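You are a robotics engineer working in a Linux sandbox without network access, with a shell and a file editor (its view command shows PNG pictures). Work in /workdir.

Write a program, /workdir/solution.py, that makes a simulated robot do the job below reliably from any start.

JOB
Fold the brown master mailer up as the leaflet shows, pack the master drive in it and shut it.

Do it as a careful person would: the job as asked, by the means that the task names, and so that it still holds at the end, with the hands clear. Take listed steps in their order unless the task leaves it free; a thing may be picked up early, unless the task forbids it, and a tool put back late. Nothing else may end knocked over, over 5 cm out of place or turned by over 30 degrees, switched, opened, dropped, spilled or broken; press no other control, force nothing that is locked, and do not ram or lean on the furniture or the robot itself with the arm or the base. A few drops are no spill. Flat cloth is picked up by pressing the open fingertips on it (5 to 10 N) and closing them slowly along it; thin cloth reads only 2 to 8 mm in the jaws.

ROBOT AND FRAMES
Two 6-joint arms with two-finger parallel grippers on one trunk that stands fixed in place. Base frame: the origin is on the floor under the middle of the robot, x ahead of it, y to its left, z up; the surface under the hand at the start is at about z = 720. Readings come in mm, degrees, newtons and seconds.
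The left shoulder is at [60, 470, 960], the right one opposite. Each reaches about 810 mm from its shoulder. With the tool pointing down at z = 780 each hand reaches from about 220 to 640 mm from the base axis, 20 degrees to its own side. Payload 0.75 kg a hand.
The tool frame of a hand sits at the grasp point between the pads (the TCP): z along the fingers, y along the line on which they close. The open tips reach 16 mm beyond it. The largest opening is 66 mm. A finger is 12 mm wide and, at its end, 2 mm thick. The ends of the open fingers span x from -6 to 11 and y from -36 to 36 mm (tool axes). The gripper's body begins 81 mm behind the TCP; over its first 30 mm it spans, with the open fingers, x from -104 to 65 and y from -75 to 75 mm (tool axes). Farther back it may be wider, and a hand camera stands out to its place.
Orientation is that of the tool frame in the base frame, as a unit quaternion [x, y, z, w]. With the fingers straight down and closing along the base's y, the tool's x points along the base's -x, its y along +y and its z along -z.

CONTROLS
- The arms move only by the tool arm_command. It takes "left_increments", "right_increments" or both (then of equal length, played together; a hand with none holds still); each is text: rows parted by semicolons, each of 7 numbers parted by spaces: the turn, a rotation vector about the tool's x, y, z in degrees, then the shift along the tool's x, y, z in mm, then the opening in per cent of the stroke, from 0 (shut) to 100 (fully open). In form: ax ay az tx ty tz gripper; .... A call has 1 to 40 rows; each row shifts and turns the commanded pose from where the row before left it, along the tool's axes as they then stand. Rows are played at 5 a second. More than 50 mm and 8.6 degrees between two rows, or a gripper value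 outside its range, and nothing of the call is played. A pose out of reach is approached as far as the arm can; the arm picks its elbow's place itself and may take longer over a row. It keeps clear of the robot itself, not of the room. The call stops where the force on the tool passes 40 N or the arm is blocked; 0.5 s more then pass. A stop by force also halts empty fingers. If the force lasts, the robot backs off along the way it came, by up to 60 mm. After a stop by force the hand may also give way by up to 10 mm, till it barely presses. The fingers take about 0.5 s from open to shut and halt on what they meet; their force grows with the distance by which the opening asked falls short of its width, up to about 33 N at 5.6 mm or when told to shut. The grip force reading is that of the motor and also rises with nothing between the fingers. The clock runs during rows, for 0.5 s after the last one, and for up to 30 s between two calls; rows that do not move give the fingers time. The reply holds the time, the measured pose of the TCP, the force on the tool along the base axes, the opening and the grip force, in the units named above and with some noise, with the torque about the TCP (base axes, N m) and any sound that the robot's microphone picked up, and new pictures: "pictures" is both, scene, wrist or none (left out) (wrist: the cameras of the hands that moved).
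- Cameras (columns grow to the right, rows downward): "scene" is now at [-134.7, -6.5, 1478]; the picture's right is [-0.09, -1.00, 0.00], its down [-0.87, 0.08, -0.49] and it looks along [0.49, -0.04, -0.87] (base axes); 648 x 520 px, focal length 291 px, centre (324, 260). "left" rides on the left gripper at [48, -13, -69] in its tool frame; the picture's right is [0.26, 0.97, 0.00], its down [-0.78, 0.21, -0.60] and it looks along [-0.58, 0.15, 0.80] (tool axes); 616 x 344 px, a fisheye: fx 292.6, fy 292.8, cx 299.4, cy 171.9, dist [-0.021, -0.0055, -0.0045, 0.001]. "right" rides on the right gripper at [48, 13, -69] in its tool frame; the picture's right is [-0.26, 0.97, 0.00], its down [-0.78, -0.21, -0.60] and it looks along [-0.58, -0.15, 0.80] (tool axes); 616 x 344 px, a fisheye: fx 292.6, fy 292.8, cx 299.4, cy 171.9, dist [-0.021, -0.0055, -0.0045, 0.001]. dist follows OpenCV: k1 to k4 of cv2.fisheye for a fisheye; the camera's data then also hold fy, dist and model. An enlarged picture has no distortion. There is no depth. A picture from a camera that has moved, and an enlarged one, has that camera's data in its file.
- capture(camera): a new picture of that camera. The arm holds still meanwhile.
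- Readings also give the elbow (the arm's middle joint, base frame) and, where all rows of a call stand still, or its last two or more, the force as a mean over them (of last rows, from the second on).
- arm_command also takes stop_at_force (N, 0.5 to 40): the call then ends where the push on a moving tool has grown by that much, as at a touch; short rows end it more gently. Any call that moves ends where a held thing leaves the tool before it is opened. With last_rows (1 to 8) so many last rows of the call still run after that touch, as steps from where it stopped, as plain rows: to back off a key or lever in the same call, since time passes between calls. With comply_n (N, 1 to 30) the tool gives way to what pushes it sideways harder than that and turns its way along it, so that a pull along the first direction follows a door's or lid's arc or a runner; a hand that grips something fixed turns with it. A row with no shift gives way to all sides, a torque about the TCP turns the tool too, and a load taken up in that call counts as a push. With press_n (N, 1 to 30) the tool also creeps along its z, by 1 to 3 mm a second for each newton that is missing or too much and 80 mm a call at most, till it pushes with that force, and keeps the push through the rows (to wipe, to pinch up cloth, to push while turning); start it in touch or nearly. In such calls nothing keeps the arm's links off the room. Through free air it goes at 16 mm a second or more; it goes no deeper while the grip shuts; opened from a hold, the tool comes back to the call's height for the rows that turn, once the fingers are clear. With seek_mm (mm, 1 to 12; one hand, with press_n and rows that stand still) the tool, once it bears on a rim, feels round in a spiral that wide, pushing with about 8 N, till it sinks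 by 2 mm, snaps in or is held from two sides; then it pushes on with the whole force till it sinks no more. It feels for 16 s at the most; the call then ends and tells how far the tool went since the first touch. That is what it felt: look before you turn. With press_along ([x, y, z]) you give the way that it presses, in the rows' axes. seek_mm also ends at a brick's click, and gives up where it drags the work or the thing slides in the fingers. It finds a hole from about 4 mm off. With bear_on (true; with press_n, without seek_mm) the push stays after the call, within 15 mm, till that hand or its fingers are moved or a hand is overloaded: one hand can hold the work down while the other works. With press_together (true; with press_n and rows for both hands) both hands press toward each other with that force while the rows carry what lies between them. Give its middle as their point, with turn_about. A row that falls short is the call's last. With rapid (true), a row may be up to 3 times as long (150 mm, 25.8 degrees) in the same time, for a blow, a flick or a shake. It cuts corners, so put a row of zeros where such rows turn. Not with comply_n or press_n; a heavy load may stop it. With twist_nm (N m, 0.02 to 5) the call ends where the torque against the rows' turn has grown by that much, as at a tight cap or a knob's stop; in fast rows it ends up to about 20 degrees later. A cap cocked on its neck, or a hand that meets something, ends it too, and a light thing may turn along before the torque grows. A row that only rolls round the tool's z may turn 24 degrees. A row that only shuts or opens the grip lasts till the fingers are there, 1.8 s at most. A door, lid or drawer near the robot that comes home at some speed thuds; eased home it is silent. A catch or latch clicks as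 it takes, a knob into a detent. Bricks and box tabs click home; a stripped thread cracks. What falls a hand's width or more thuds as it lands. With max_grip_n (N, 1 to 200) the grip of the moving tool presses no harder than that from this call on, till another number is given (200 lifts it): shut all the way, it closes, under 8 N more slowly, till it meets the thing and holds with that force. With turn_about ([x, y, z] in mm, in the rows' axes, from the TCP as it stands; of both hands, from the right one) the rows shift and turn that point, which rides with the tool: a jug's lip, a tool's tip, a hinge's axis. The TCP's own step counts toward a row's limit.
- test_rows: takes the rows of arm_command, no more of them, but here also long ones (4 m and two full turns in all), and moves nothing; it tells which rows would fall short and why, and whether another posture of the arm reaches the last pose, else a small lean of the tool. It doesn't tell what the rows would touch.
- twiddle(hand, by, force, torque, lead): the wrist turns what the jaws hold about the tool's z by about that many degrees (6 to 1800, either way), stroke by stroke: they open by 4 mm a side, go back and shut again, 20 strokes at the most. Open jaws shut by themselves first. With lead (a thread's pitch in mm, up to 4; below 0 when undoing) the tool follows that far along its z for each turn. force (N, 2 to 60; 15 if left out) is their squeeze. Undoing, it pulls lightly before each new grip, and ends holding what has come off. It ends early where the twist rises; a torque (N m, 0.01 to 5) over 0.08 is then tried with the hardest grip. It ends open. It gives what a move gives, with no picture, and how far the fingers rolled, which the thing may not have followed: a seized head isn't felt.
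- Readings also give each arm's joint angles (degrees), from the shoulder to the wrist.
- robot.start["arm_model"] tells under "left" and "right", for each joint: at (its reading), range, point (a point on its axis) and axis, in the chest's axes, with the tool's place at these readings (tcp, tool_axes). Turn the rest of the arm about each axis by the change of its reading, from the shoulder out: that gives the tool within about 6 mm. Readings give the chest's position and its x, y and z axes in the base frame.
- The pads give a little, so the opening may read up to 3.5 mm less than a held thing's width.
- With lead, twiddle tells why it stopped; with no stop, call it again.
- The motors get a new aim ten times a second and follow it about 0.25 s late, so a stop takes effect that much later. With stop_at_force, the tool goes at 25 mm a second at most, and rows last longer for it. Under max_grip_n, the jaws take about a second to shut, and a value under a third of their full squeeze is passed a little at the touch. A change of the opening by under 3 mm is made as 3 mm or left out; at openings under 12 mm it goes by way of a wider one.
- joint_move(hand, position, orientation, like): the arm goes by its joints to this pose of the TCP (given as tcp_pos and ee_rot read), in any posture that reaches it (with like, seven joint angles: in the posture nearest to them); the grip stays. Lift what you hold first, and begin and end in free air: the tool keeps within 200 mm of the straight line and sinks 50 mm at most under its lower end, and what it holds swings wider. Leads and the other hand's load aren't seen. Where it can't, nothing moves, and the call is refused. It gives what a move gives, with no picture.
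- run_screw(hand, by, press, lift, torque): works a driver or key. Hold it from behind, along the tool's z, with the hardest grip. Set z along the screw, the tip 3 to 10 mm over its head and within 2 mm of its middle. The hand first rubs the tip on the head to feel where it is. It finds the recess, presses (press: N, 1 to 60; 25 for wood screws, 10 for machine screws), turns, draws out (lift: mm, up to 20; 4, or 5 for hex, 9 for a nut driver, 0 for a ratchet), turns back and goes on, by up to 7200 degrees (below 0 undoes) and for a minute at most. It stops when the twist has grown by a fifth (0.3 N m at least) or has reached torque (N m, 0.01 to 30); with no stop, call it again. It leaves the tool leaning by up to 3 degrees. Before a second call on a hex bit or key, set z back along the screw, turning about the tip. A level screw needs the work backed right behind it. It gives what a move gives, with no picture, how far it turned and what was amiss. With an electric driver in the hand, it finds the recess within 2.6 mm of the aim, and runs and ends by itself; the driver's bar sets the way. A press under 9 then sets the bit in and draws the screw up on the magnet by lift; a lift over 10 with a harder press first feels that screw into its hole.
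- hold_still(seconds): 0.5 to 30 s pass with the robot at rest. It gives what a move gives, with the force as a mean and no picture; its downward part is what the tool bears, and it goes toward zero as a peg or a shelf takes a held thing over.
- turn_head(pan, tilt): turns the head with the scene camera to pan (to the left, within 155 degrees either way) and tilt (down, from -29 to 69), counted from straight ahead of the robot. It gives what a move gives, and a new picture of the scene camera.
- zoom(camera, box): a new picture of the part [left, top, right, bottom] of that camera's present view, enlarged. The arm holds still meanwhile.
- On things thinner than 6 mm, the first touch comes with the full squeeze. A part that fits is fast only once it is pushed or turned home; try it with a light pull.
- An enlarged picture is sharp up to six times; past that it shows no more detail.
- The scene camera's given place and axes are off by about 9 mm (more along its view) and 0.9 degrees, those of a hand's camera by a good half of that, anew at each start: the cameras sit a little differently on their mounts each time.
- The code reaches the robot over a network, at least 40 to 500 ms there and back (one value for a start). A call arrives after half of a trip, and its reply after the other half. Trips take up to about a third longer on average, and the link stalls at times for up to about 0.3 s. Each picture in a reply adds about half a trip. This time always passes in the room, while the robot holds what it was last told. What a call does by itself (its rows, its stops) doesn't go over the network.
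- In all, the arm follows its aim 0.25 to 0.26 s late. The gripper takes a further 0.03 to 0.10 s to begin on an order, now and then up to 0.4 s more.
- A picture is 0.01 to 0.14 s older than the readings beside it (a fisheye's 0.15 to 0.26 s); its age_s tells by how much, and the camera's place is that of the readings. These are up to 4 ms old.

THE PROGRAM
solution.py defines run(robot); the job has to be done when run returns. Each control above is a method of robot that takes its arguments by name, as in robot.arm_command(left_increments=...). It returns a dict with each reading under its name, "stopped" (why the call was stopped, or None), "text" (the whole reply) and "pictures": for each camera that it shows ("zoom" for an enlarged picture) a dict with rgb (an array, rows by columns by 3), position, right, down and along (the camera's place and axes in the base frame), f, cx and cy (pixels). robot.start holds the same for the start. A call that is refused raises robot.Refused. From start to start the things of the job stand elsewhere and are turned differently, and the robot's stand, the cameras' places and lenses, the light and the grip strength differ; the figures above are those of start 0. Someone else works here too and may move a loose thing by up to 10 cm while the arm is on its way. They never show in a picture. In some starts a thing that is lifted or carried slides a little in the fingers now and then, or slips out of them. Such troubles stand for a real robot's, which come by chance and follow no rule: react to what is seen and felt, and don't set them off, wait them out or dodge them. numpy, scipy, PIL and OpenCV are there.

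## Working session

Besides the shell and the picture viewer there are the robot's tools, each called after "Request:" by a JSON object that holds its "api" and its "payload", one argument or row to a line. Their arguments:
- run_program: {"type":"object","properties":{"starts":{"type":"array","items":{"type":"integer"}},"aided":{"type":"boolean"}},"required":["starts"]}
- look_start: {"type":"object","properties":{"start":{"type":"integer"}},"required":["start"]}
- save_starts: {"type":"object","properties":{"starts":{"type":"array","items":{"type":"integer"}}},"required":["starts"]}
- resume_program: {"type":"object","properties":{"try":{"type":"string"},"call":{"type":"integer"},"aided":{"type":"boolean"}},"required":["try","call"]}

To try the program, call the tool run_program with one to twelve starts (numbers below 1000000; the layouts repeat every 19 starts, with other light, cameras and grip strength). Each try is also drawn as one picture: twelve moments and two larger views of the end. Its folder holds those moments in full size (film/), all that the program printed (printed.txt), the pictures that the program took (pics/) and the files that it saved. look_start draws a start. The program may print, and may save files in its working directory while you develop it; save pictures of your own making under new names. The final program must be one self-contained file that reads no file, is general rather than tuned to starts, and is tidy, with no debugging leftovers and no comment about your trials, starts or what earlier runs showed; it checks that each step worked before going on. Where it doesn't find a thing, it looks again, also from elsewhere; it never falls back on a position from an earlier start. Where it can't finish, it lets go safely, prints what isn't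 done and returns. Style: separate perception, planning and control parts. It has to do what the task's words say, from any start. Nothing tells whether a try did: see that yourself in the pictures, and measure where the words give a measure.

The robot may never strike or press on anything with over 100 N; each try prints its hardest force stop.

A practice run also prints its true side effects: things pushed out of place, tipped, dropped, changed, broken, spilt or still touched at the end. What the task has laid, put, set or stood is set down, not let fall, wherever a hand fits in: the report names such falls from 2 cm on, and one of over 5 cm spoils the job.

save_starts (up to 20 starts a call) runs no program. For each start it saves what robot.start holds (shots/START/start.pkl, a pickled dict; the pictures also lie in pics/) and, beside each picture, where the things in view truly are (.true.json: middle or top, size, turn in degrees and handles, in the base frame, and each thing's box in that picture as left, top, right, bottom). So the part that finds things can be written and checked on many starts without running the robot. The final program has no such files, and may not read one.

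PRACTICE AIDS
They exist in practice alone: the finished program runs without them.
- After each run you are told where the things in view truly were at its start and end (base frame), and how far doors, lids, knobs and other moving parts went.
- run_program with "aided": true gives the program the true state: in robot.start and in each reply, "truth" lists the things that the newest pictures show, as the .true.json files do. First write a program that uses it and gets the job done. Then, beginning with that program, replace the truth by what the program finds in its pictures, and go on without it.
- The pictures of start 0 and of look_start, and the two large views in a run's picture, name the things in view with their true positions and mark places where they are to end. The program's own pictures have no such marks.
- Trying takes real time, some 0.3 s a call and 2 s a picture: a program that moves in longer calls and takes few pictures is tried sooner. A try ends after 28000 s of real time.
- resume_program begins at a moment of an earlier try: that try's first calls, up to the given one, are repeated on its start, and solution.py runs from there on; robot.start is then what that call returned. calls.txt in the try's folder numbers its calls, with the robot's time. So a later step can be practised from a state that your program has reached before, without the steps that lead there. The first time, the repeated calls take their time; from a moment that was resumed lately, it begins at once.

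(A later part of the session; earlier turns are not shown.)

Request:
{"api": "run_program", "payload": {
  "starts": [19,20,24,28,34,36],
  "aided": true
}}

```text
start 19: the program ran to its end; ended at 433 s after 187 calls; force stops 0; side effects: none; picture: runs/039_start19/film.png
truly, at the start (base frame, mm): brown master mailer middle [308.0, 22.0, 721.0], turned -62.0 degrees; master drive middle [388.0, -261.0, 730.0], turned -3.0 degrees; brown master mailer inside top [311.0, 24.0, 723.0], turned -62.0 degrees; brown master mailer back wall middle [381.0, 61.0, 721.0], turned to -0.0 degrees (shut 90.0, open 0.0); brown master mailer left back ear middle [328.0, 157.0, 721.0], turned to 0.0 degrees (shut 90.0, open 0.0); brown master mailer lid middle [453.0, 100.0, 721.0], turned to -0.0 degrees (shut 90.0, open 0.0); brown master mailer left outer wall middle [254.0, 123.0, 721.0], turned to -0.0 degrees (shut 90.0, open 0.0); brown master mailer right back ear middle [432.0, -36.0, 721.0], turned to 0.0 degrees (shut 90.0, open 0.0); brown master mailer left lid wing middle [408.0, 185.0, 721.0], turned to 0.0 degrees (shut 90.0, open 0.0); brown master mailer left wall top middle [239.0, 149.0, 721.0], turned to 0.0 degrees (shut 90.0, open 0.0); brown master mailer front wall middle [235.0, -17.0, 721.0], turned to 0.0 degrees (shut 90.0, open 0.0); brown master mailer right outer wall middle [362.0, -79.0, 721.0], turned to -0.0 degrees (shut 90.0, open 0.0); brown master mailer right inner wall middle [390.0, -132.0, 721.0], turned to 0.0 degrees (shut 90.0, open 0.0); brown master mailer right lid wing middle [499.0, 15.0, 721.0], turned to 0.0 degrees (shut 90.0, open 0.0); microphone grille middle [270.0, -395.0, 753.0], turned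 -90.0 degrees; brown master mailer left inner wall middle [226.0, 175.0, 721.0], turned to 0.0 degrees (shut 90.0, open 0.0)
truly, at the end (base frame, mm): brown master mailer middle [366.0, 35.0, 721.0], turned -90.0 degrees; master drive middle [497.0, -200.0, 730.0], turned -88.0 degrees; brown master mailer inside top [370.0, 35.0, 723.0], turned -90.0 degrees; microphone grille middle [270.0, -395.0, 753.0], turned -90.0 degrees; brown master mailer left lid wing middle [436.0, 131.0, 830.0], turned to -8.2 degrees (shut 90.0, open 0.0); microphone capsule middle [360.0, -395.0, 745.0], turned -90.0 degrees; brown master mailer right lid wing middle [432.0, -61.0, 830.0], turned to 1.3 degrees (shut 90.0, open 0.0); microphone sleeve middle [450.0, -395.0, 768.0], turned -90.0 degrees; brown master mailer left inner wall middle [366.0, 210.0, 723.0], turned to 1.2 degrees (shut 90.0, open 0.0); brown master mailer left wall top middle [366.0, 180.0, 722.0], turned to 1.2 degrees (shut 90.0, open 0.0); brown master mailer right wall top middle [366.0, -50.0, 775.0], turned to 80.0 degrees (shut 90.0, open 0.0); brown master mailer left front ear middle [334.0, 122.0, 747.0], turned to 85.1 degrees (shut 90.0, open 0.0); brown master mailer left outer wall middle [366.0, 150.0, 722.0], turned to 0.4 degrees (shut 90.0, open 0.0); brown master mailer left back ear middle [399.0, 124.0, 747.0], turned to 82.5 degrees (shut 90.0, open 0.0); brown master mailer right front ear middle [334.0, -50.0, 747.0], turned to 89.5 degrees (shut 90.0, open 0.0); brown master mailer right outer wall middle [366.0, -53.0, 748.0], turned to 89.5 degrees (shut 90.0, open 0.0)
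truly, parts that move: brown master mailer back wall turns from 90 (shut) to 0 (open) degrees: -0 at the start, -0 to 92.4 on the way, 88.2 at the end; brown master mailer left back ear turns from 90 (shut) to 0 (open) degrees: 0 at the start, -33.9 to 158.9 on the way, 82.5 at the end; brown master mailer lid turns from 90 (shut) to 0 (open) degrees: -0 at the start, -7.6 to 22.7 on the way, -7.1 at the end; brown master mailer left outer wall turns from 90 (shut) to 0 (open) degrees: -0 at the start, -0.1 to 5.7 on the way, 0.4 at the end; brown master mailer right back ear turns from 90 (shut) to 0 (open) degrees: 0 at the start, -15.7 to 162.7 on the way, 89.5 at the end; brown master mailer left lid wing turns from 90 (shut) to 0 (open) degrees: 0 at the start, -35.1 to 60.6 on the way, -8.2 at the end; brown master mailer left wall top turns from 90 (shut) to 0 (open) degrees: 0 at the start, 0 to 2.1 on the way, 1.2 at the end; brown master mailer front wall turns from 90 (shut) to 0 (open) degrees: 0 at the start, 0 to 145.7 on the way, 89.7 at the end
rolling the right side wall in: a move was stopped (out of reach)
rolling the right side wall in: the mailer is not clearly seen
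rolling the right side wall in: the mailer is not clearly seen
Not done: rolling the right side wall in, rolling the left side wall in, folding the left wing, folding the right wing, folding the tuck flap, packing the drive, shutting the lid

start 20: the program ran to its end; ended at 511 s after 235 calls; force stops 0; side effects: none; picture: runs/039_start20/film.png
truly, at the start (base frame, mm): brown master mailer middle [373.0, 127.0, 721.0], turned -123.0 degrees; master drive middle [246.0, -168.0, 730.0], turned 122.0 degrees; brown master mailer inside top [376.0, 124.0, 723.0], turned -123.0 degrees; brown master mailer left front ear middle [364.0, 263.0, 721.0], turned to -0.0 degrees (shut 90.0, open 0.0); brown master mailer left outer wall middle [435.0, 223.0, 721.0], turned to -0.0 degrees (shut 90.0, open 0.0); brown master mailer left wall top middle [451.0, 248.0, 721.0], turned to 0.0 degrees (shut 90.0, open 0.0); brown master mailer front wall middle [303.0, 171.0, 721.0], turned to 0.0 degrees (shut 90.0, open 0.0); brown master mailer left inner wall middle [467.0, 273.0, 721.0], turned to 0.0 degrees (shut 90.0, open 0.0); brown master mailer right back ear middle [382.0, -10.0, 721.0], turned to 0.0 degrees (shut 90.0, open 0.0); brown master mailer right inner wall middle [279.0, -20.0, 721.0], turned to 0.0 degrees (shut 90.0, open 0.0); brown master mailer right wall top middle [295.0, 5.0, 721.0], turned to 0.0 degrees (shut 90.0, open 0.0); brown master mailer right outer wall middle [311.0, 30.0, 721.0], turned to -0.0 degrees (shut 90.0, open 0.0); brown master mailer right lid wing middle [460.0, -44.0, 721.0], turned to 0.0 degrees (shut 90.0, open 0.0); brown master mailer left back ear middle [501.0, 175.0, 721.0],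 turned to 0.0 degrees (shut 90.0, open 0.0); brown master mailer back wall middle [443.0, 82.0, 721.0], turned to -0.0 degrees (shut 90.0, open 0.0); brown master mailer right front ear middle [245.0, 79.0, 721.0], turned to -0.0 degrees (shut 90.0, open 0.0)
truly, at the end (base frame, mm): brown master mailer middle [378.0, 39.0, 721.0], turned -89.0 degrees; master drive middle [487.0, -144.0, 730.0], turned 93.0 degrees; brown master mailer inside top [382.0, 39.0, 723.0], turned -89.0 degrees; microphone grille middle [270.0, -345.0, 753.0], turned -90.0 degrees; microphone capsule middle [360.0, -345.0, 745.0], turned -90.0 degrees; microphone sleeve middle [450.0, -345.0, 768.0], turned -90.0 degrees; brown master mailer left lid wing middle [438.0, 136.0, 831.0], turned to 0.9 degrees (shut 90.0, open 0.0); brown master mailer left inner wall middle [376.0, 213.0, 724.0], turned to 1.3 degrees (shut 90.0, open 0.0); brown master mailer right lid wing middle [440.0, -57.0, 831.0], turned to 1.4 degrees (shut 90.0, open 0.0); brown master mailer left wall top middle [377.0, 184.0, 722.0], turned to 1.2 degrees (shut 90.0, open 0.0); brown master mailer left front ear middle [345.0, 126.0, 747.0], turned to 83.5 degrees (shut 90.0, open 0.0); brown master mailer right wall top middle [379.0, -46.0, 775.0], turned to 80.0 degrees (shut 90.0, open 0.0); brown master mailer left outer wall middle [377.0, 154.0, 722.0], turned to 0.7 degrees (shut 90.0, open 0.0); brown master mailer left back ear middle [410.0, 126.0, 748.0], turned to 85.5 degrees (shut 90.0, open 0.0); brown master mailer right front ear middle [347.0, -47.0, 747.0], turned to 89.5 degrees (shut 90.0, open 0.0); brown master mailer tuck flap middle [443.0, 39.0, 907.0], turned to 0.2 degrees (shut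 90.0, open 0.0)
truly, parts that move: brown master mailer left front ear turns from 90 (shut) to 0 (open) degrees: -0 at the start, -17.8 to 159.4 on the way, 83.5 at the end; brown master mailer left outer wall turns from 90 (shut) to 0 (open) degrees: -0 at the start, -0 to 5.7 on the way, 0.7 at the end; brown master mailer left wall top turns from 90 (shut) to 0 (open) degrees: 0 at the start, 0 to 2.3 on the way, 1.2 at the end; brown master mailer front wall turns from 90 (shut) to 0 (open) degrees: 0 at the start, -0.9 to 144.4 on the way, 88.9 at the end; brown master mailer left inner wall turns from 90 (shut) to 0 (open) degrees: 0 at the start, 0 to 1.9 on the way, 1.3 at the end; brown master mailer right back ear turns from 90 (shut) to 0 (open) degrees: 0 at the start, -15.2 to 161.3 on the way, 89.5 at the end; brown master mailer right inner wall turns from 90 (shut) to 0 (open) degrees: 0 at the start, -5.2 to 100.5 on the way, 99.1 at the end; brown master mailer right wall top turns from 90 (shut) to 0 (open) degrees: 0 at the start, -7.2 to 94.8 on the way, 80 at the end
laying the blank out: the drive is still in the way
laying the blank out: the blank does not follow the fingers
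rolling the right side wall in: the mailer is not clearly seen
rolling the right side wall in: the mailer is not clearly seen
rolling the right side wall in: the mailer is not clearly seen
Not done: rolling the right side wall in, rolling the left side wall in, folding the left wing, folding the right wing, folding the tuck flap, packing the drive, shutting the lid

start 24: the program ran to its end; ended at 105 s after 63 calls; force stops 0; side effects: none; picture: runs/039_start24/film.png
truly, at the start (base frame, mm): brown master mailer middle [351.0, -4.0, 721.0], turned -66.0 degrees; master drive middle [391.0, -248.0, 730.0], turned 13.0 degrees; brown master mailer inside top [355.0, -2.0, 723.0], turned -66.0 degrees; brown master mailer left outer wall middle [305.0, 102.0, 721.0], turned to -0.0 degrees (shut 90.0, open 0.0); brown master mailer back wall middle [427.0, 30.0, 721.0], turned to -0.0 degrees (shut 90.0, open 0.0); brown master mailer left back ear middle [382.0, 130.0, 721.0], turned to 0.0 degrees (shut 90.0, open 0.0); brown master mailer left wall top middle [293.0, 129.0, 721.0], turned to 0.0 degrees (shut 90.0, open 0.0); brown master mailer front wall middle [276.0, -37.0, 721.0], turned to 0.0 degrees (shut 90.0, open 0.0); brown master mailer left front ear middle [232.0, 64.0, 721.0], turned to -0.0 degrees (shut 90.0, open 0.0); brown master mailer left inner wall middle [281.0, 156.0, 721.0], turned to 0.0 degrees (shut 90.0, open 0.0); brown master mailer right front ear middle [321.0, -137.0, 721.0], turned to -0.0 degrees (shut 90.0, open 0.0); brown master mailer lid middle [502.0, 63.0, 721.0], turned to -0.0 degrees (shut 90.0, open 0.0); brown master mailer right inner wall middle [421.0, -163.0, 721.0], turned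 to 0.0 degrees (shut 90.0, open 0.0); brown master mailer left lid wing middle [464.0, 151.0, 721.0], turned to 0.0 degrees (shut 90.0, open 0.0); brown master mailer right wall top middle [410.0, -136.0, 721.0], turned to 0.0 degrees (shut 90.0, open 0.0); brown master mailer right outer wall middle [398.0, -109.0, 721.0], turned to -0.0 degrees (shut 90.0, open 0.0)
truly, at the end (base frame, mm): brown master mailer middle [351.0, -4.0, 721.0], turned -66.0 degrees; master drive middle [391.0, -248.0, 730.0], turned 13.0 degrees; brown master mailer inside top [355.0, -2.0, 723.0], turned -66.0 degrees; microphone grille middle [270.0, -445.0, 753.0], turned -90.0 degrees; brown master mailer right front ear middle [321.0, -137.0, 721.0], turned to -0.0 degrees (shut 90.0, open 0.0); brown master mailer right inner wall middle [421.0, -163.0, 721.0], turned to 0.0 degrees (shut 90.0, open 0.0); brown master mailer right wall top middle [410.0, -136.0, 721.0], turned to 0.0 degrees (shut 90.0, open 0.0); microphone capsule middle [360.0, -445.0, 745.0], turned -90.0 degrees; brown master mailer left inner wall middle [281.0, 156.0, 721.0], turned to 0.0 degrees (shut 90.0, open 0.0); microphone sleeve middle [450.0, -445.0, 768.0], turned -90.0 degrees; brown master mailer right outer wall middle [398.0, -109.0, 721.0], turned to -0.0 degrees (shut 90.0, open 0.0); brown master mailer left wall top middle [293.0, 129.0, 721.0], turned to 0.0 degrees (shut 90.0, open 0.0); brown master mailer left back ear middle [382.0, 130.0, 721.0], turned to 0.0 degrees (shut 90.0, open 0.0); brown master mailer left outer wall middle [305.0, 102.0, 721.0], turned to -0.0 degrees (shut 90.0, open 0.0); brown master mailer front wall middle [276.0, -37.0, 721.0], turned to 0.0 degrees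 (shut 90.0, open 0.0); brown master mailer left lid wing middle [464.0, 151.0, 721.0], turned to 0.0 degrees (shut 90.0, open 0.0)
truly, parts that move: brown master mailer left outer wall turns from 90 (shut) to 0 (open) degrees: -0 at the start, -0 to -0 on the way, -0 at the end; brown master mailer back wall turns from 90 (shut) to 0 (open) degrees: -0 at the start, -0 to -0 on the way, -0 at the end; brown master mailer left back ear turns from 90 (shut) to 0 (open) degrees: 0 at the start, 0 to 0 on the way, 0 at the end; brown master mailer left wall top turns from 90 (shut) to 0 (open) degrees: 0 at the start, 0 to 0 on the way, 0 at the end; brown master mailer front wall turns from 90 (shut) to 0 (open) degrees: 0 at the start, 0 to 0 on the way, 0 at the end; brown master mailer left front ear turns from 90 (shut) to 0 (open) degrees: -0 at the start, -0 to -0 on the way, -0 at the end; brown master mailer left inner wall turns from 90 (shut) to 0 (open) degrees: 0 at the start, 0 to 0 on the way, 0 at the end; brown master mailer right front ear turns from 90 (shut) to 0 (open) degrees: -0 at the start, -0 to -0 on the way, -0 at the end
laying the blank out: the drive has moved
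laying the blank out: the drive has moved
laying the blank out: the drive has moved
Not done: laying the blank out, raising the back wall, raising the front wall, folding the left ears in, folding the right ears in, rolling the right side wall in, rolling the left side wall in, folding the left wing, folding the right wing, folding the tuck flap, packing the drive, shutting the lid

start 28: the program ran to its end; ended at 81 s after 48 calls; force stops 0; side effects: none; picture: runs/039_start28/film.png
truly, at the start (base frame, mm): brown master mailer middle [283.0, 114.0, 721.0], turned -130.0 degrees; master drive middle [472.0, -147.0, 730.0], turned -13.0 degrees; brown master mailer inside top [286.0, 111.0, 723.0], turned -130.0 degrees; red scrap tray middle [360.0, -635.0, 731.0], turned -90.0 degrees; valve holder middle [240.0, -615.0, 728.0], turned -90.0 degrees; valve microphone chassis middle [330.0, -485.0, 796.0], turned -90.0 degrees; brown master mailer left outer wall middle [357.0, 202.0, 721.0], turned to -0.0 degrees (shut 90.0, open 0.0); brown master mailer left wall top middle [376.0, 225.0, 721.0], turned to 0.0 degrees (shut 90.0, open 0.0); brown master mailer left inner wall middle [394.0, 248.0, 721.0], turned to 0.0 degrees (shut 90.0, open 0.0); microphone leaflet middle [639.0, -485.0, 853.0], turned -90.0 degrees; brown master mailer left back ear middle [416.0, 146.0, 721.0], turned to 0.0 degrees (shut 90.0, open 0.0); brown master mailer left front ear middle [290.0, 250.0, 721.0], turned to -0.0 degrees (shut 90.0, open 0.0); brown master mailer back wall middle [347.0, 61.0, 721.0], turned to -0.0 degrees (shut 90.0, open 0.0); brown master mailer front wall middle [220.0, 167.0, 721.0], turned to 0.0 degrees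 (shut 90.0, open 0.0); brown master mailer left lid wing middle [472.0, 82.0, 721.0], turned to 0.0 degrees (shut 90.0, open 0.0); brown master mailer lid middle [410.0, 9.0, 721.0], turned to -0.0 degrees (shut 90.0, open 0.0)
truly, at the end (base frame, mm): brown master mailer middle [283.0, 114.0, 721.0], turned -130.0 degrees; master drive middle [472.0, -147.0, 730.0], turned -13.0 degrees; brown master mailer inside top [286.0, 111.0, 723.0], turned -130.0 degrees; microphone sleeve middle [400.0, -345.0, 768.0], turned -90.0 degrees; microphone grille middle [220.0, -345.0, 753.0], turned -90.0 degrees; microphone capsule middle [310.0, -345.0, 745.0], turned -90.0 degrees; brown master mailer left front ear middle [290.0, 250.0, 721.0], turned to -0.0 degrees (shut 90.0, open 0.0); brown master mailer left inner wall middle [394.0, 248.0, 721.0], turned to 0.0 degrees (shut 90.0, open 0.0); brown master mailer left wall top middle [376.0, 225.0, 721.0], turned to 0.0 degrees (shut 90.0, open 0.0); brown master mailer left outer wall middle [357.0, 202.0, 721.0], turned to -0.0 degrees (shut 90.0, open 0.0); brown master mailer front wall middle [220.0, 167.0, 721.0], turned to 0.0 degrees (shut 90.0, open 0.0); brown master mailer right lid wing middle [349.0, -66.0, 721.0], turned to 0.0 degrees (shut 90.0, open 0.0); valve microphone chassis middle [330.0, -485.0, 796.0], turned -90.0 degrees; brown master mailer left back ear middle [416.0, 146.0, 721.0], turned to 0.0 degrees (shut 90.0, open 0.0); brown master mailer right back ear middle [276.0, -23.0, 721.0], turned to 0.0 degrees (shut 90.0, open 0.0); brown master mailer tuck flap middle [470.0, -41.0, 721.0], turned to -0.0 degrees (shut 90.0, open 0.0)
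truly, parts that move: brown master mailer left outer wall turns from 90 (shut) to 0 (open) degrees: -0 at the start, -0 to -0 on the way, -0 at the end; brown master mailer left wall top turns from 90 (shut) to 0 (open) degrees: 0 at the start, 0 to 0 on the way, 0 at the end; brown master mailer left inner wall turns from 90 (shut) to 0 (open) degrees: 0 at the start, 0 to 0 on the way, 0 at the end; brown master mailer left back ear turns from 90 (shut) to 0 (open) degrees: 0 at the start, 0 to 0 on the way, 0 at the end; brown master mailer left front ear turns from 90 (shut) to 0 (open) degrees: -0 at the start, -0 to -0 on the way, -0 at the end; brown master mailer back wall turns from 90 (shut) to 0 (open) degrees: -0 at the start, -0 to -0 on the way, -0 at the end; brown master mailer front wall turns from 90 (shut) to 0 (open) degrees: 0 at the start, 0 to 0 on the way, 0 at the end; brown master mailer left lid wing turns from 90 (shut) to 0 (open) degrees: 0 at the start, 0 to 0 on the way, 0 at the end
laying the blank out: the drive is not in sight
laying the blank out: the drive is not in sight
laying the blank out: the drive is not in sight
Not done: laying the blank out, raising the back wall, raising the front wall, folding the left ears in, folding the right ears in, rolling the right side wall in, rolling the left side wall in, folding the left wing, folding the right wing, folding the tuck flap, packing the drive, shutting the lid

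start 34: the program ran to its end; ended at 112 s after 60 calls; force stops 0; side effects: none; picture: runs/039_start34/film.png
truly, at the start (base frame, mm): brown master mailer middle [290.0, 245.0, 721.0], turned -53.0 degrees; master drive middle [440.0, 25.0, 730.0], turned 52.0 degrees; brown master mailer inside top [293.0, 247.0, 723.0], turned -53.0 degrees; brown master mailer right front ear middle [290.0, 108.0, 721.0], turned to -0.0 degrees (shut 90.0, open 0.0); brown master mailer right inner wall middle [394.0, 105.0, 721.0], turned to 0.0 degrees (shut 90.0, open 0.0); brown master mailer right wall top middle [377.0, 128.0, 721.0], turned to 0.0 degrees (shut 90.0, open 0.0); brown master mailer right outer wall middle [359.0, 152.0, 721.0], turned to -0.0 degrees (shut 90.0, open 0.0); brown master mailer left lid wing middle [366.0, 421.0, 721.0], turned to 0.0 degrees (shut 90.0, open 0.0); brown master mailer front wall middle [224.0, 195.0, 721.0], turned to 0.0 degrees (shut 90.0, open 0.0); brown master mailer left back ear middle [290.0, 381.0, 721.0], turned to 0.0 degrees (shut 90.0, open 0.0); brown master mailer lid middle [422.0, 343.0, 721.0], turned to -0.0 degrees (shut 90.0, open 0.0); brown master mailer back wall middle [357.0, 294.0, 721.0], turned to -0.0 degrees (shut 90.0, open 0.0); brown master mailer right back ear middle [421.0, 206.0, 721.0], turned to 0.0 degrees (shut 90.0, open 0.0); brown master mailer left outer wall middle [222.0, 337.0, 721.0], turned to -0.0 degrees (shut 90.0, open 0.0); brown master mailer left wall top middle [204.0, 361.0, 721.0], turned to 0.0 degrees (shut 90.0, open 0.0); brown master mailer left inner wall middle [186.0, 384.0, 721.0], turned to 0.0 degrees (shut 90.0, open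 0.0)
truly, at the end (base frame, mm): brown master mailer middle [290.0, 245.0, 721.0], turned -53.0 degrees; master drive middle [440.0, 25.0, 730.0], turned 52.0 degrees; brown master mailer inside top [293.0, 247.0, 723.0], turned -53.0 degrees; microphone sleeve middle [400.0, -245.0, 768.0], turned -90.0 degrees; microphone grille middle [220.0, -245.0, 753.0], turned -90.0 degrees; microphone capsule middle [310.0, -245.0, 745.0], turned -90.0 degrees; brown master mailer left back ear middle [290.0, 381.0, 721.0], turned to 0.0 degrees (shut 90.0, open 0.0); brown master mailer back wall middle [357.0, 294.0, 721.0], turned to -0.0 degrees (shut 90.0, open 0.0); valve microphone chassis middle [330.0, -385.0, 796.0], turned -90.0 degrees; brown master mailer left outer wall middle [222.0, 337.0, 721.0], turned to -0.0 degrees (shut 90.0, open 0.0); brown master mailer left wall top middle [204.0, 361.0, 721.0], turned to 0.0 degrees (shut 90.0, open 0.0); brown master mailer left lid wing middle [366.0, 421.0, 721.0], turned to 0.0 degrees (shut 90.0, open 0.0); brown master mailer lid middle [422.0, 343.0, 721.0], turned to -0.0 degrees (shut 90.0, open 0.0); brown master mailer left inner wall middle [186.0, 384.0, 721.0], turned to 0.0 degrees (shut 90.0, open 0.0); brown master mailer left front ear middle [159.0, 284.0, 721.0], turned to -0.0 degrees (shut 90.0, open 0.0); brown master mailer front wall middle [224.0, 195.0, 721.0], turned to 0.0 degrees (shut 90.0, open 0.0)
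truly, parts that move: brown master mailer right front ear turns from 90 (shut) to 0 (open) degrees: -0 at the start, -0 to -0 on the way, -0 at the end; brown master mailer right inner wall turns from 90 (shut) to 0 (open) degrees: 0 at the start, 0 to 0 on the way, 0 at the end; brown master mailer right wall top turns from 90 (shut) to 0 (open) degrees: 0 at the start, 0 to 0 on the way, 0 at the end; brown master mailer right outer wall turns from 90 (shut) to 0 (open) degrees: -0 at the start, -0 to -0 on the way, -0 at the end; brown master mailer left lid wing turns from 90 (shut) to 0 (open) degrees: 0 at the start, 0 to 0 on the way, 0 at the end; brown master mailer front wall turns from 90 (shut) to 0 (open) degrees: 0 at the start, 0 to 0 on the way, 0 at the end; brown master mailer left back ear turns from 90 (shut) to 0 (open) degrees: 0 at the start, 0 to 0 on the way, 0 at the end; brown master mailer lid turns from 90 (shut) to 0 (open) degrees: -0 at the start, -0 to -0 on the way, -0 at the end
laying the blank out: the drive has moved
drawing back: the right hand cannot reach [484.  11. 872.]
laying the blank out: the drive has moved
drawing back: the right hand cannot reach [484.  11. 872.]
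laying the blank out: the drive has moved
drawing back: the right hand cannot reach [484.  11. 872.]
Not done: laying the blank out, raising the back wall, raising the front wall, folding the left ears in, folding the right ears in, rolling the right side wall in, rolling the left side wall in, folding the left wing, folding the right wing, folding the tuck flap, packing the drive, shutting the lid

start 36: the program ran to its end; ended at 539 s after 233 calls; force stops 0; side effects: none; picture: runs/039_start36/film.png
truly, at the start (base frame, mm): brown master mailer middle [249.0, 205.0, 721.0], turned -124.0 degrees; master drive middle [384.0, -76.0, 730.0], turned -141.0 degrees; brown master mailer inside top [252.0, 203.0, 723.0], turned -124.0 degrees; brown master mailer right lid wing middle [333.0, 33.0, 721.0], turned to 0.0 degrees (shut 90.0, open 0.0); brown master mailer right back ear middle [256.0, 68.0, 721.0], turned to 0.0 degrees (shut 90.0, open 0.0); brown master mailer lid middle [386.0, 114.0, 721.0], turned to -0.0 degrees (shut 90.0, open 0.0); brown master mailer tuck flap middle [450.0, 70.0, 721.0], turned to -0.0 degrees (shut 90.0, open 0.0); brown master mailer back wall middle [318.0, 159.0, 721.0], turned to -0.0 degrees (shut 90.0, open 0.0); brown master mailer right outer wall middle [185.0, 109.0, 721.0], turned to -0.0 degrees (shut 90.0, open 0.0); brown master mailer right wall top middle [168.0, 85.0, 721.0], turned to 0.0 degrees (shut 90.0, open 0.0); brown master mailer right inner wall middle [152.0, 60.0, 721.0], turned to 0.0 degrees (shut 90.0, open 0.0); brown master mailer left lid wing middle [440.0, 193.0, 721.0], turned to 0.0 degrees (shut 90.0, open 0.0); brown master mailer left inner wall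 middle [346.0, 350.0, 721.0], turned to 0.0 degrees (shut 90.0, open 0.0); brown master mailer left wall top middle [329.0, 325.0, 721.0], turned to 0.0 degrees (shut 90.0, open 0.0); brown master mailer left outer wall middle [313.0, 301.0, 721.0], turned to -0.0 degrees (shut 90.0, open 0.0); brown master mailer left front ear middle [242.0, 342.0, 721.0], turned to -0.0 degrees (shut 90.0, open 0.0)
truly, at the end (base frame, mm): brown master mailer middle [370.0, 44.0, 721.0], turned -89.0 degrees; master drive middle [485.0, -100.0, 730.0], turned -89.0 degrees; brown master mailer inside top [374.0, 44.0, 723.0], turned -89.0 degrees; microphone grille middle [220.0, -295.0, 753.0], turned -90.0 degrees; microphone sleeve middle [400.0, -295.0, 768.0], turned -90.0 degrees; microphone capsule middle [310.0, -295.0, 745.0], turned -90.0 degrees; brown master mailer left lid wing middle [433.0, 141.0, 830.0], turned to -0.9 degrees (shut 90.0, open 0.0); brown master mailer left wall top middle [369.0, 129.0, 775.0], turned to 80.3 degrees (shut 90.0, open 0.0); valve microphone chassis middle [330.0, -435.0, 796.0], turned -90.0 degrees; brown master mailer right lid wing middle [435.0, -51.0, 830.0], turned to 1.3 degrees (shut 90.0, open 0.0); brown master mailer left front ear middle [337.0, 129.0, 747.0], turned to 89.5 degrees (shut 90.0, open 0.0); brown master mailer left outer wall middle [369.0, 133.0, 748.0], turned to 89.5 degrees (shut 90.0, open 0.0); brown master mailer left inner wall middle [369.0, 126.0, 750.0], turned to 98.8 degrees (shut 90.0, open 0.0); brown master mailer right wall top middle [371.0, -41.0, 775.0], turned to 79.3 degrees (shut 90.0, open 0.0); brown master mailer left back ear middle [401.0, 130.0, 747.0], turned to 89.5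 degrees (shut 90.0, open 0.0); brown master mailer tuck flap middle [443.0, 45.0, 906.0], turned to 0.2 degrees (shut 90.0, open 0.0)
truly, parts that move: brown master mailer right lid wing turns from 90 (shut) to 0 (open) degrees: 0 at the start, -0.9 to 2 on the way, 1.3 at the end; brown master mailer right back ear turns from 90 (shut) to 0 (open) degrees: 0 at the start, -16.1 to 156.4 on the way, 89.5 at the end; brown master mailer lid turns from 90 (shut) to 0 (open) degrees: -0 at the start, -8.3 to 24.7 on the way, -6.4 at the end; brown master mailer tuck flap turns from 90 (shut) to 0 (open) degrees: -0 at the start, -0 to 0.2 on the way, 0.2 at the end; brown master mailer back wall turns from 90 (shut) to 0 (open) degrees: -0 at the start, -0.1 to 92.4 on the way, 89.3 at the end; brown master mailer right outer wall turns from 90 (shut) to 0 (open) degrees: -0 at the start, -0 to 90.5 on the way, 89.6 at the end; brown master mailer right wall top turns from 90 (shut) to 0 (open) degrees: 0 at the start, -5.1 to 80 on the way, 79.3 at the end; brown master mailer right inner wall turns from 90 (shut) to 0 (open) degrees: 0 at the start, -3.7 to 100.4 on the way, 99.8 at the end
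raising the back wall: a move was stopped (out of reach)
raising the back wall: a move was stopped (out of reach)
rolling the left side wall in: the mailer is not clearly seen
rolling the left side wall in: the mailer is not clearly seen
rolling the left side wall in: the mailer is not clearly seen
Not done: rolling the left side wall in, folding the left wing, folding the right wing, folding the tuck flap, packing the drive, shutting the lid
```

```bash
cd /workdir; ls; ls runs | tail -12; wc -l src/*.py dev/*.py; ls runs/039_start19
```

```text
__pycache__
dev
old
pics
runs
shots
solution.py
src
start0
036_start12
037_start12
038_start12
038_start14
038_start8
038_start9
039_start19
039_start20
039_start24
039_start28
039_start34
039_start36
   116 src/a_math.py
    78 src/b_model.py
    91 src/c_arm.py
   353 src/d_see.py
   299 src/e_plan.py
   144 src/f_rig.py
   466 src/g_job.py
    21 dev/an1.py
    16 dev/an2.py
    24 dev/an3.py
    22 dev/an4.py
    31 dev/an5.py
    39 dev/an6.py
    26 dev/an7.py
    12 dev/an8.py
    25 dev/cal.py
   111 dev/ctl.py
    23 dev/e1.py
    33 dev/e10.py
    38 dev/e11.py
     9 dev/e12.py
    39 dev/e13.py
    23 dev/e2.py
    44 dev/e3.py
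    24 dev/e4.py
    24 dev/e5.py
    37 dev/e6.py
    37 dev/e7.py
    22 dev/e8.py
    29 dev/e9.py
    70 dev/fit0.py
    38 dev/geo.py
   106 dev/harness.py
    29 dev/kin.py
    18 dev/lay.py
    55 dev/lib0.py
    22 dev/lo.py
    12 dev/mon.py
    21 dev/plat.py
    17 dev/rect.py
   155 dev/rep.py
   205 dev/sk.py
    10 dev/tab.py
    26 dev/v0.py
    21 dev/v1.py
   179 dev/x.py
  3240 total
calls.txt
film
film.png
looks.pkl
out.txt
pics
printed.txt
rec.pkl
solution.py
```

```bash
cd /workdir; cat src/a_math.py src/b_model.py src/c_arm.py
```

```text
"""Fold the roll-end mailer, pack the drive in it and shut it.

Parts: geometry and models, perception, planning (tool paths) and control.
Lengths are in mm, angles in degrees and forces in newtons.
"""
import copy
import itertools

import cv2
import numpy as np
from scipy.ndimage import map_coordinates
from scipy.spatial.transform import Rotation

# ======================================================================
# Geometry
# ======================================================================

TABLE_Z = 720.0
UP = np.array([0.0, 0.0, 1.0])
LEFT, RIGHT = -1, 1


class Trouble(Exception):
    """A step could not be done."""


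def require(condition, problem):
    if not condition:
        raise Trouble(problem)


def steps(first, last, size):
    return np.linspace(first, last, max(1, int(np.ceil(abs(last - first) / size))) + 1)


def sind(a):
    return np.sin(np.radians(a))


def cosd(a):
    return np.cos(np.radians(a))


def unit(v):
    v = np.asarray(v, float)
    return v / np.linalg.norm(v)


def at_most(v, length):
    return v * length / max(length, np.linalg.norm(v))


def cross(a, b):
    return np.array([a[1] * b[2] - a[2] * b[1], a[2] * b[0] - a[0] * b[2], a[0] * b[1] - a[1] * b[0]])


def wrap(angle, period=360.0):
    return (angle + period / 2) % period - period / 2


def frame(rot=np.eye(3), pos=(0, 0, 0)):
    out = np.eye(4)
    out[:3, :3], out[:3, 3] = rot, pos
    return out


def shift(*pos):
    return frame(pos=pos)


def turn(axis, angle, about=(0, 0, 0)):
    """Turn by an angle about a unit axis through a point."""
    x, y, z = axis
    skew = np.array([[0, -z, y], [z, 0, -x], [-y, x, 0]], float)
    rot = np.eye(3) + sind(angle) * skew + (1 - cosd(angle)) * skew @ skew
    return frame(rot, about - rot @ about)


def inverse(pose):
    return frame(pose[:3, :3].T, -pose[:3, :3].T @ pose[:3, 3])


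def apply(pose, points):
    return np.asarray(points, float) @ pose[:3, :3].T + pose[:3, 3]


def rotvec(rot):
    return np.degrees(Rotation.from_matrix(rot).as_rotvec())


def spin(vector):
    return Rotation.from_rotvec(np.radians(vector)).as_matrix()


def on_table(x, y, yaw):
    return shift(x, y, TABLE_Z) @ turn(UP, yaw)


def yaw_of(pose):
    return np.degrees(np.arctan2(pose[1, 0], pose[0, 0]))



def part_way(start, goal, part):
    """A pose on the table, between two others."""
    x, y = start[:2, 3] + (goal[:2, 3] - start[:2, 3]) * part
    return on_table(x, y, yaw_of(start) + yaw_of(inverse(start) @ goal) * part)


def near(pose, other, distance, angle):
    between = inverse(pose) @ other
    return np.linalg.norm(between[:3, 3]) < distance and abs(yaw_of(between)) < angle


def block(xs, ys, zs):
    return np.array(list(itertools.product(xs, ys, zs)), float)

# ======================================================================
# The mailer and the drive: u runs to the right, v towards the lid, z up from the table
# ======================================================================

CARD = 3.0
MID = CARD / 2
HALF_LENGTH, HALF_WIDTH, WALL = 88.3, 56.5, 53.0
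LID_HINGE, TUCK_HINGE, TUCK_END = 109.6, 219.2, 266.0
EAR_HINGE, WING_HINGE, WING_EDGE, SIDE_EDGE = 84.8, 77.0, 119.5, 197.0
TOP_HINGE, INNER_HINGE = 141.2, 148.1
FRONT, BACK = -1, 1
EAR = {FRONT: "front ear", BACK: "back ear"}
DRIVE = block((-48, 48), (-27, 27), (0, 21))


def mirrored(outline):
    return [(-u, v) for u, v in reversed(outline)]


def whole(half):
    return half + mirrored(half)


def make_panels():
    """Panel name -> (parent, point on its crease, outward direction, outline in the flat blank)."""
    panels = {
        "base": (None, None, None, whole([(88.3, -56.5), (88.3, 56.5)])),
        "front": ("base", (0, -HALF_WIDTH), (0, -1),
                  whole([(0.1, -99), (5, -100.5), (8.6, -104), (10.2, -109.5), (84.8, -109.5), (84.8, -56.5)])),
        "back": ("base", (0, HALF_WIDTH), (0, 1), whole([(84.8, 56.5), (84.8, 109.6)])),
        "lid": ("back", (0, LID_HINGE), (0, 1), whole([(77, 109.6), (77, 219.2)])),
        "tuck": ("lid", (0, TUCK_HINGE), (0, 1),
                 whole([(71.5, 219.2), (71.5, 245), (69, 254), (62, 262), (52, 266)])),
    }
    ear = [(84.8, 59.6), (132, 59.6), (135.6, 63), (135.6, 91.5), (111, 105.8), (84.8, 107.5)]
    right_half = {
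        "back ear": ("back", EAR_HINGE, ear),
        "front ear": ("front", EAR_HINGE, [(u, -v) for u, v in reversed(ear)]),
        "outer": ("base", HALF_LENGTH, [(88.3, -58), (141.2, -58), (141.2, 58), (88.3, 58)]),
        "top": ("outer", TOP_HINGE, [(141.2, -54.5), (148.1, -54.5), (148.1, 54.5), (141.2, 54.5)]),
        "inner": ("top", INNER_HINGE, [(148.1, -54.5), (197, -51.3), (197, 51.3), (148.1, 54.5)]),
        "wing": ("lid", WING_HINGE, [(77, 113), (88, 114.5), (101, 128), (111, 142.5), (119.5, 158.5),
                                     (119.5, 198), (77, 213)]),
    }
    for side in (LEFT, RIGHT):
        for name, (parent, hinge, outline) in right_half.items():
            parent = (parent, side) if parent in right_half else parent
            panels[name, side] = (parent, (side * hinge, 0), (side, 0), outline if side > 0 else mirrored(outline))
    return panels


PANELS = make_panels()


def panel_pose(name, angles):
    """Takes points of the flat blank to where they lie at these crease angles."""
    parent, hinge, outward, _ = PANELS[name]
    if parent is None:
        return np.eye(4)
    fold = turn((outward[1], -outward[0], 0), angles.get(name, 0.0), np.array([*hinge, MID]))
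    return panel_pose(parent, angles) @ fold


def panel_point(name, angles, u, v, z=0.0):
    return apply(panel_pose(name, angles), (u, v, z))



def slab(outline, low, high):
    return np.array([(u, v, z) for z in (low, high) for u, v in outline], float)


SLABS = {name: slab(panel[3], 0, CARD) for name, panel in PANELS.items()}


def mailer_solids(pose, angles):
    return [apply(pose @ panel_pose(name, angles), corners) for name, corners in SLABS.items()]

# ======================================================================
# The arms
# ======================================================================

HAND = {LEFT: "left", RIGHT: "right"}
TIP = np.array([3.0, 0.0, 16.0])
STROKE = 66.0
JOINTS = [0, 1, 3, 4, 5, 6]
STIFFNESS = np.radians([80, 265, 227, 60, 100, 30]) * 1000  # N mm per degree
BENCH = on_table(380, 30, -90)  # the middle of the space that both hands reach, with axes like the mailer's
PLATFORM = block((60, 178), (-380, 380), (760, 833))
HAND_BODY = [block((-27, 27), (-76, 76), (-102, -72)), block((-30, 30), (-30, 30), (-230, -100)),
             block((-115, -25), (-24, 24), (-144, -97)), block((25, 66), (-22, 22), (-93, -62))]
FINGER_SECTIONS = [(16, (-2, 8), (0, 1.5)), (-20, (-15, 15.3), (4, 18)), (-75, (-26, 35), (5, 32))]


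def hand_solids(gap):
    """Convex parts of a hand in its tool frame; the first two are the fingertips."""
    return [np.vstack([block(xs, finger * (np.array(ys) + gap / 2), [z]) for z, xs, ys in FINGER_SECTIONS[i:i + 2]])
            for i in (0, 1) for finger in (1, -1)] + HAND_BODY


class Kinematics:
    """Forward and inverse kinematics of one arm, from the robot's own arm model."""

    def __init__(self, model, chest):
        self.home = np.array(model["at"])[JOINTS]
        self.points = np.array(model["point"])[JOINTS] + chest
        self.axes = np.array([unit(model["axis"][j]) for j in JOINTS])
        self.limits = np.array(model["range"])[JOINTS]
        left, _, right = np.linalg.svd(np.array(model["tool_axes"]).T)
        self.tool = frame(left @ right, np.array(model["tcp"]) + chest)

    def corrected(self, offsets):
        """The same arm, with joints that truly stand by these angles beyond their readings."""
        arm = copy.copy(self)
        arm.home = self.home - offsets
        return arm

    def chain(self, q):
        """The tool's pose, and each joint's axis and a point on it."""
        pose, axes, points = np.eye(4), [], []
        for axis, point, angle in zip(self.axes, self.points, q - self.home):
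            axes.append(pose[:3, :3] @ axis)
            points.append(apply(pose, point))
            pose = pose @ turn(axis, angle, point)
        return pose @ self.tool, np.array(axes), np.array(points)

    def solve(self, goal, q):
        """Joint angles for a tool pose, next to q, and the distance by which they miss it."""
        q = np.array(q, float)
        for _ in range(60):
            pose, axes, points = self.chain(q)
            error = np.r_[goal[:3, 3] - pose[:3, 3], 200 * np.radians(rotvec(goal[:3, :3] @ pose[:3, :3].T))]
            if np.abs(error).max() < 0.01:
                break
            jacobian = np.vstack([np.cross(axes, pose[:3, 3] - points).T, 200 * axes.T])
            step = np.degrees(np.linalg.solve(jacobian.T @ jacobian + 4 * np.eye(6), jacobian.T @ error))
            q += step * min(1.0, 17 / np.abs(step).max())
        return q, np.abs(error).max()

    def follow(self, goal, q):
        """Joint angles for a tool pose, next to q, and whether the arm can take them."""
        q, miss = self.solve(goal, q)
        low, high = self.limits.T
        return q, miss < 0.5 and q[2] > 8 and (q > low + 2).all() and (q < high - 2).all()

    def posture(self, goal):
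        """Joint angles for a tool pose with the wrist bent down, and whether the arm can take them."""
        for roll in (0, 120, -120):
            q = self.solve(goal, (40, 35, 85, 20, 65, roll))[0]
            q, fits = self.follow(goal, np.r_[q[:5], wrap(q[5])])
            if fits and q[4] > 0:
                return q, True
        return q, False

    def droop(self, q):
        """Per joint: how far it sags under the arm's weight, and half the width of its friction band."""
        pose, axes, points = self.chain(q)
        mass = [0.7 * points[4] + 0.3 * pose[:3, 3] if j < 3 else pose[:3, 3] for j in range(6)]
        lever = np.array([cross(mass[j] - points[j], (0, 0, -1)) @ axes[j] for j in range(6)])
        sag = np.array([0, lever[1] / 453, lever[2] / 541, 0.04 + 0.0038 * lever[3], -0.03, 0.04])
        band = np.array([0.13, abs(lever[1]) / 579, abs(lever[2]) / 541, 0.32, 0.22, 0.22])
        return sag, band

    def give(self, q, force, at):
        """How far each joint gives way when a point of the tool pushes with this force."""
        pose, axes, points = self.chain(q)
        return np.cross(axes, apply(pose, at) - points) @ force / STIFFNESS
```

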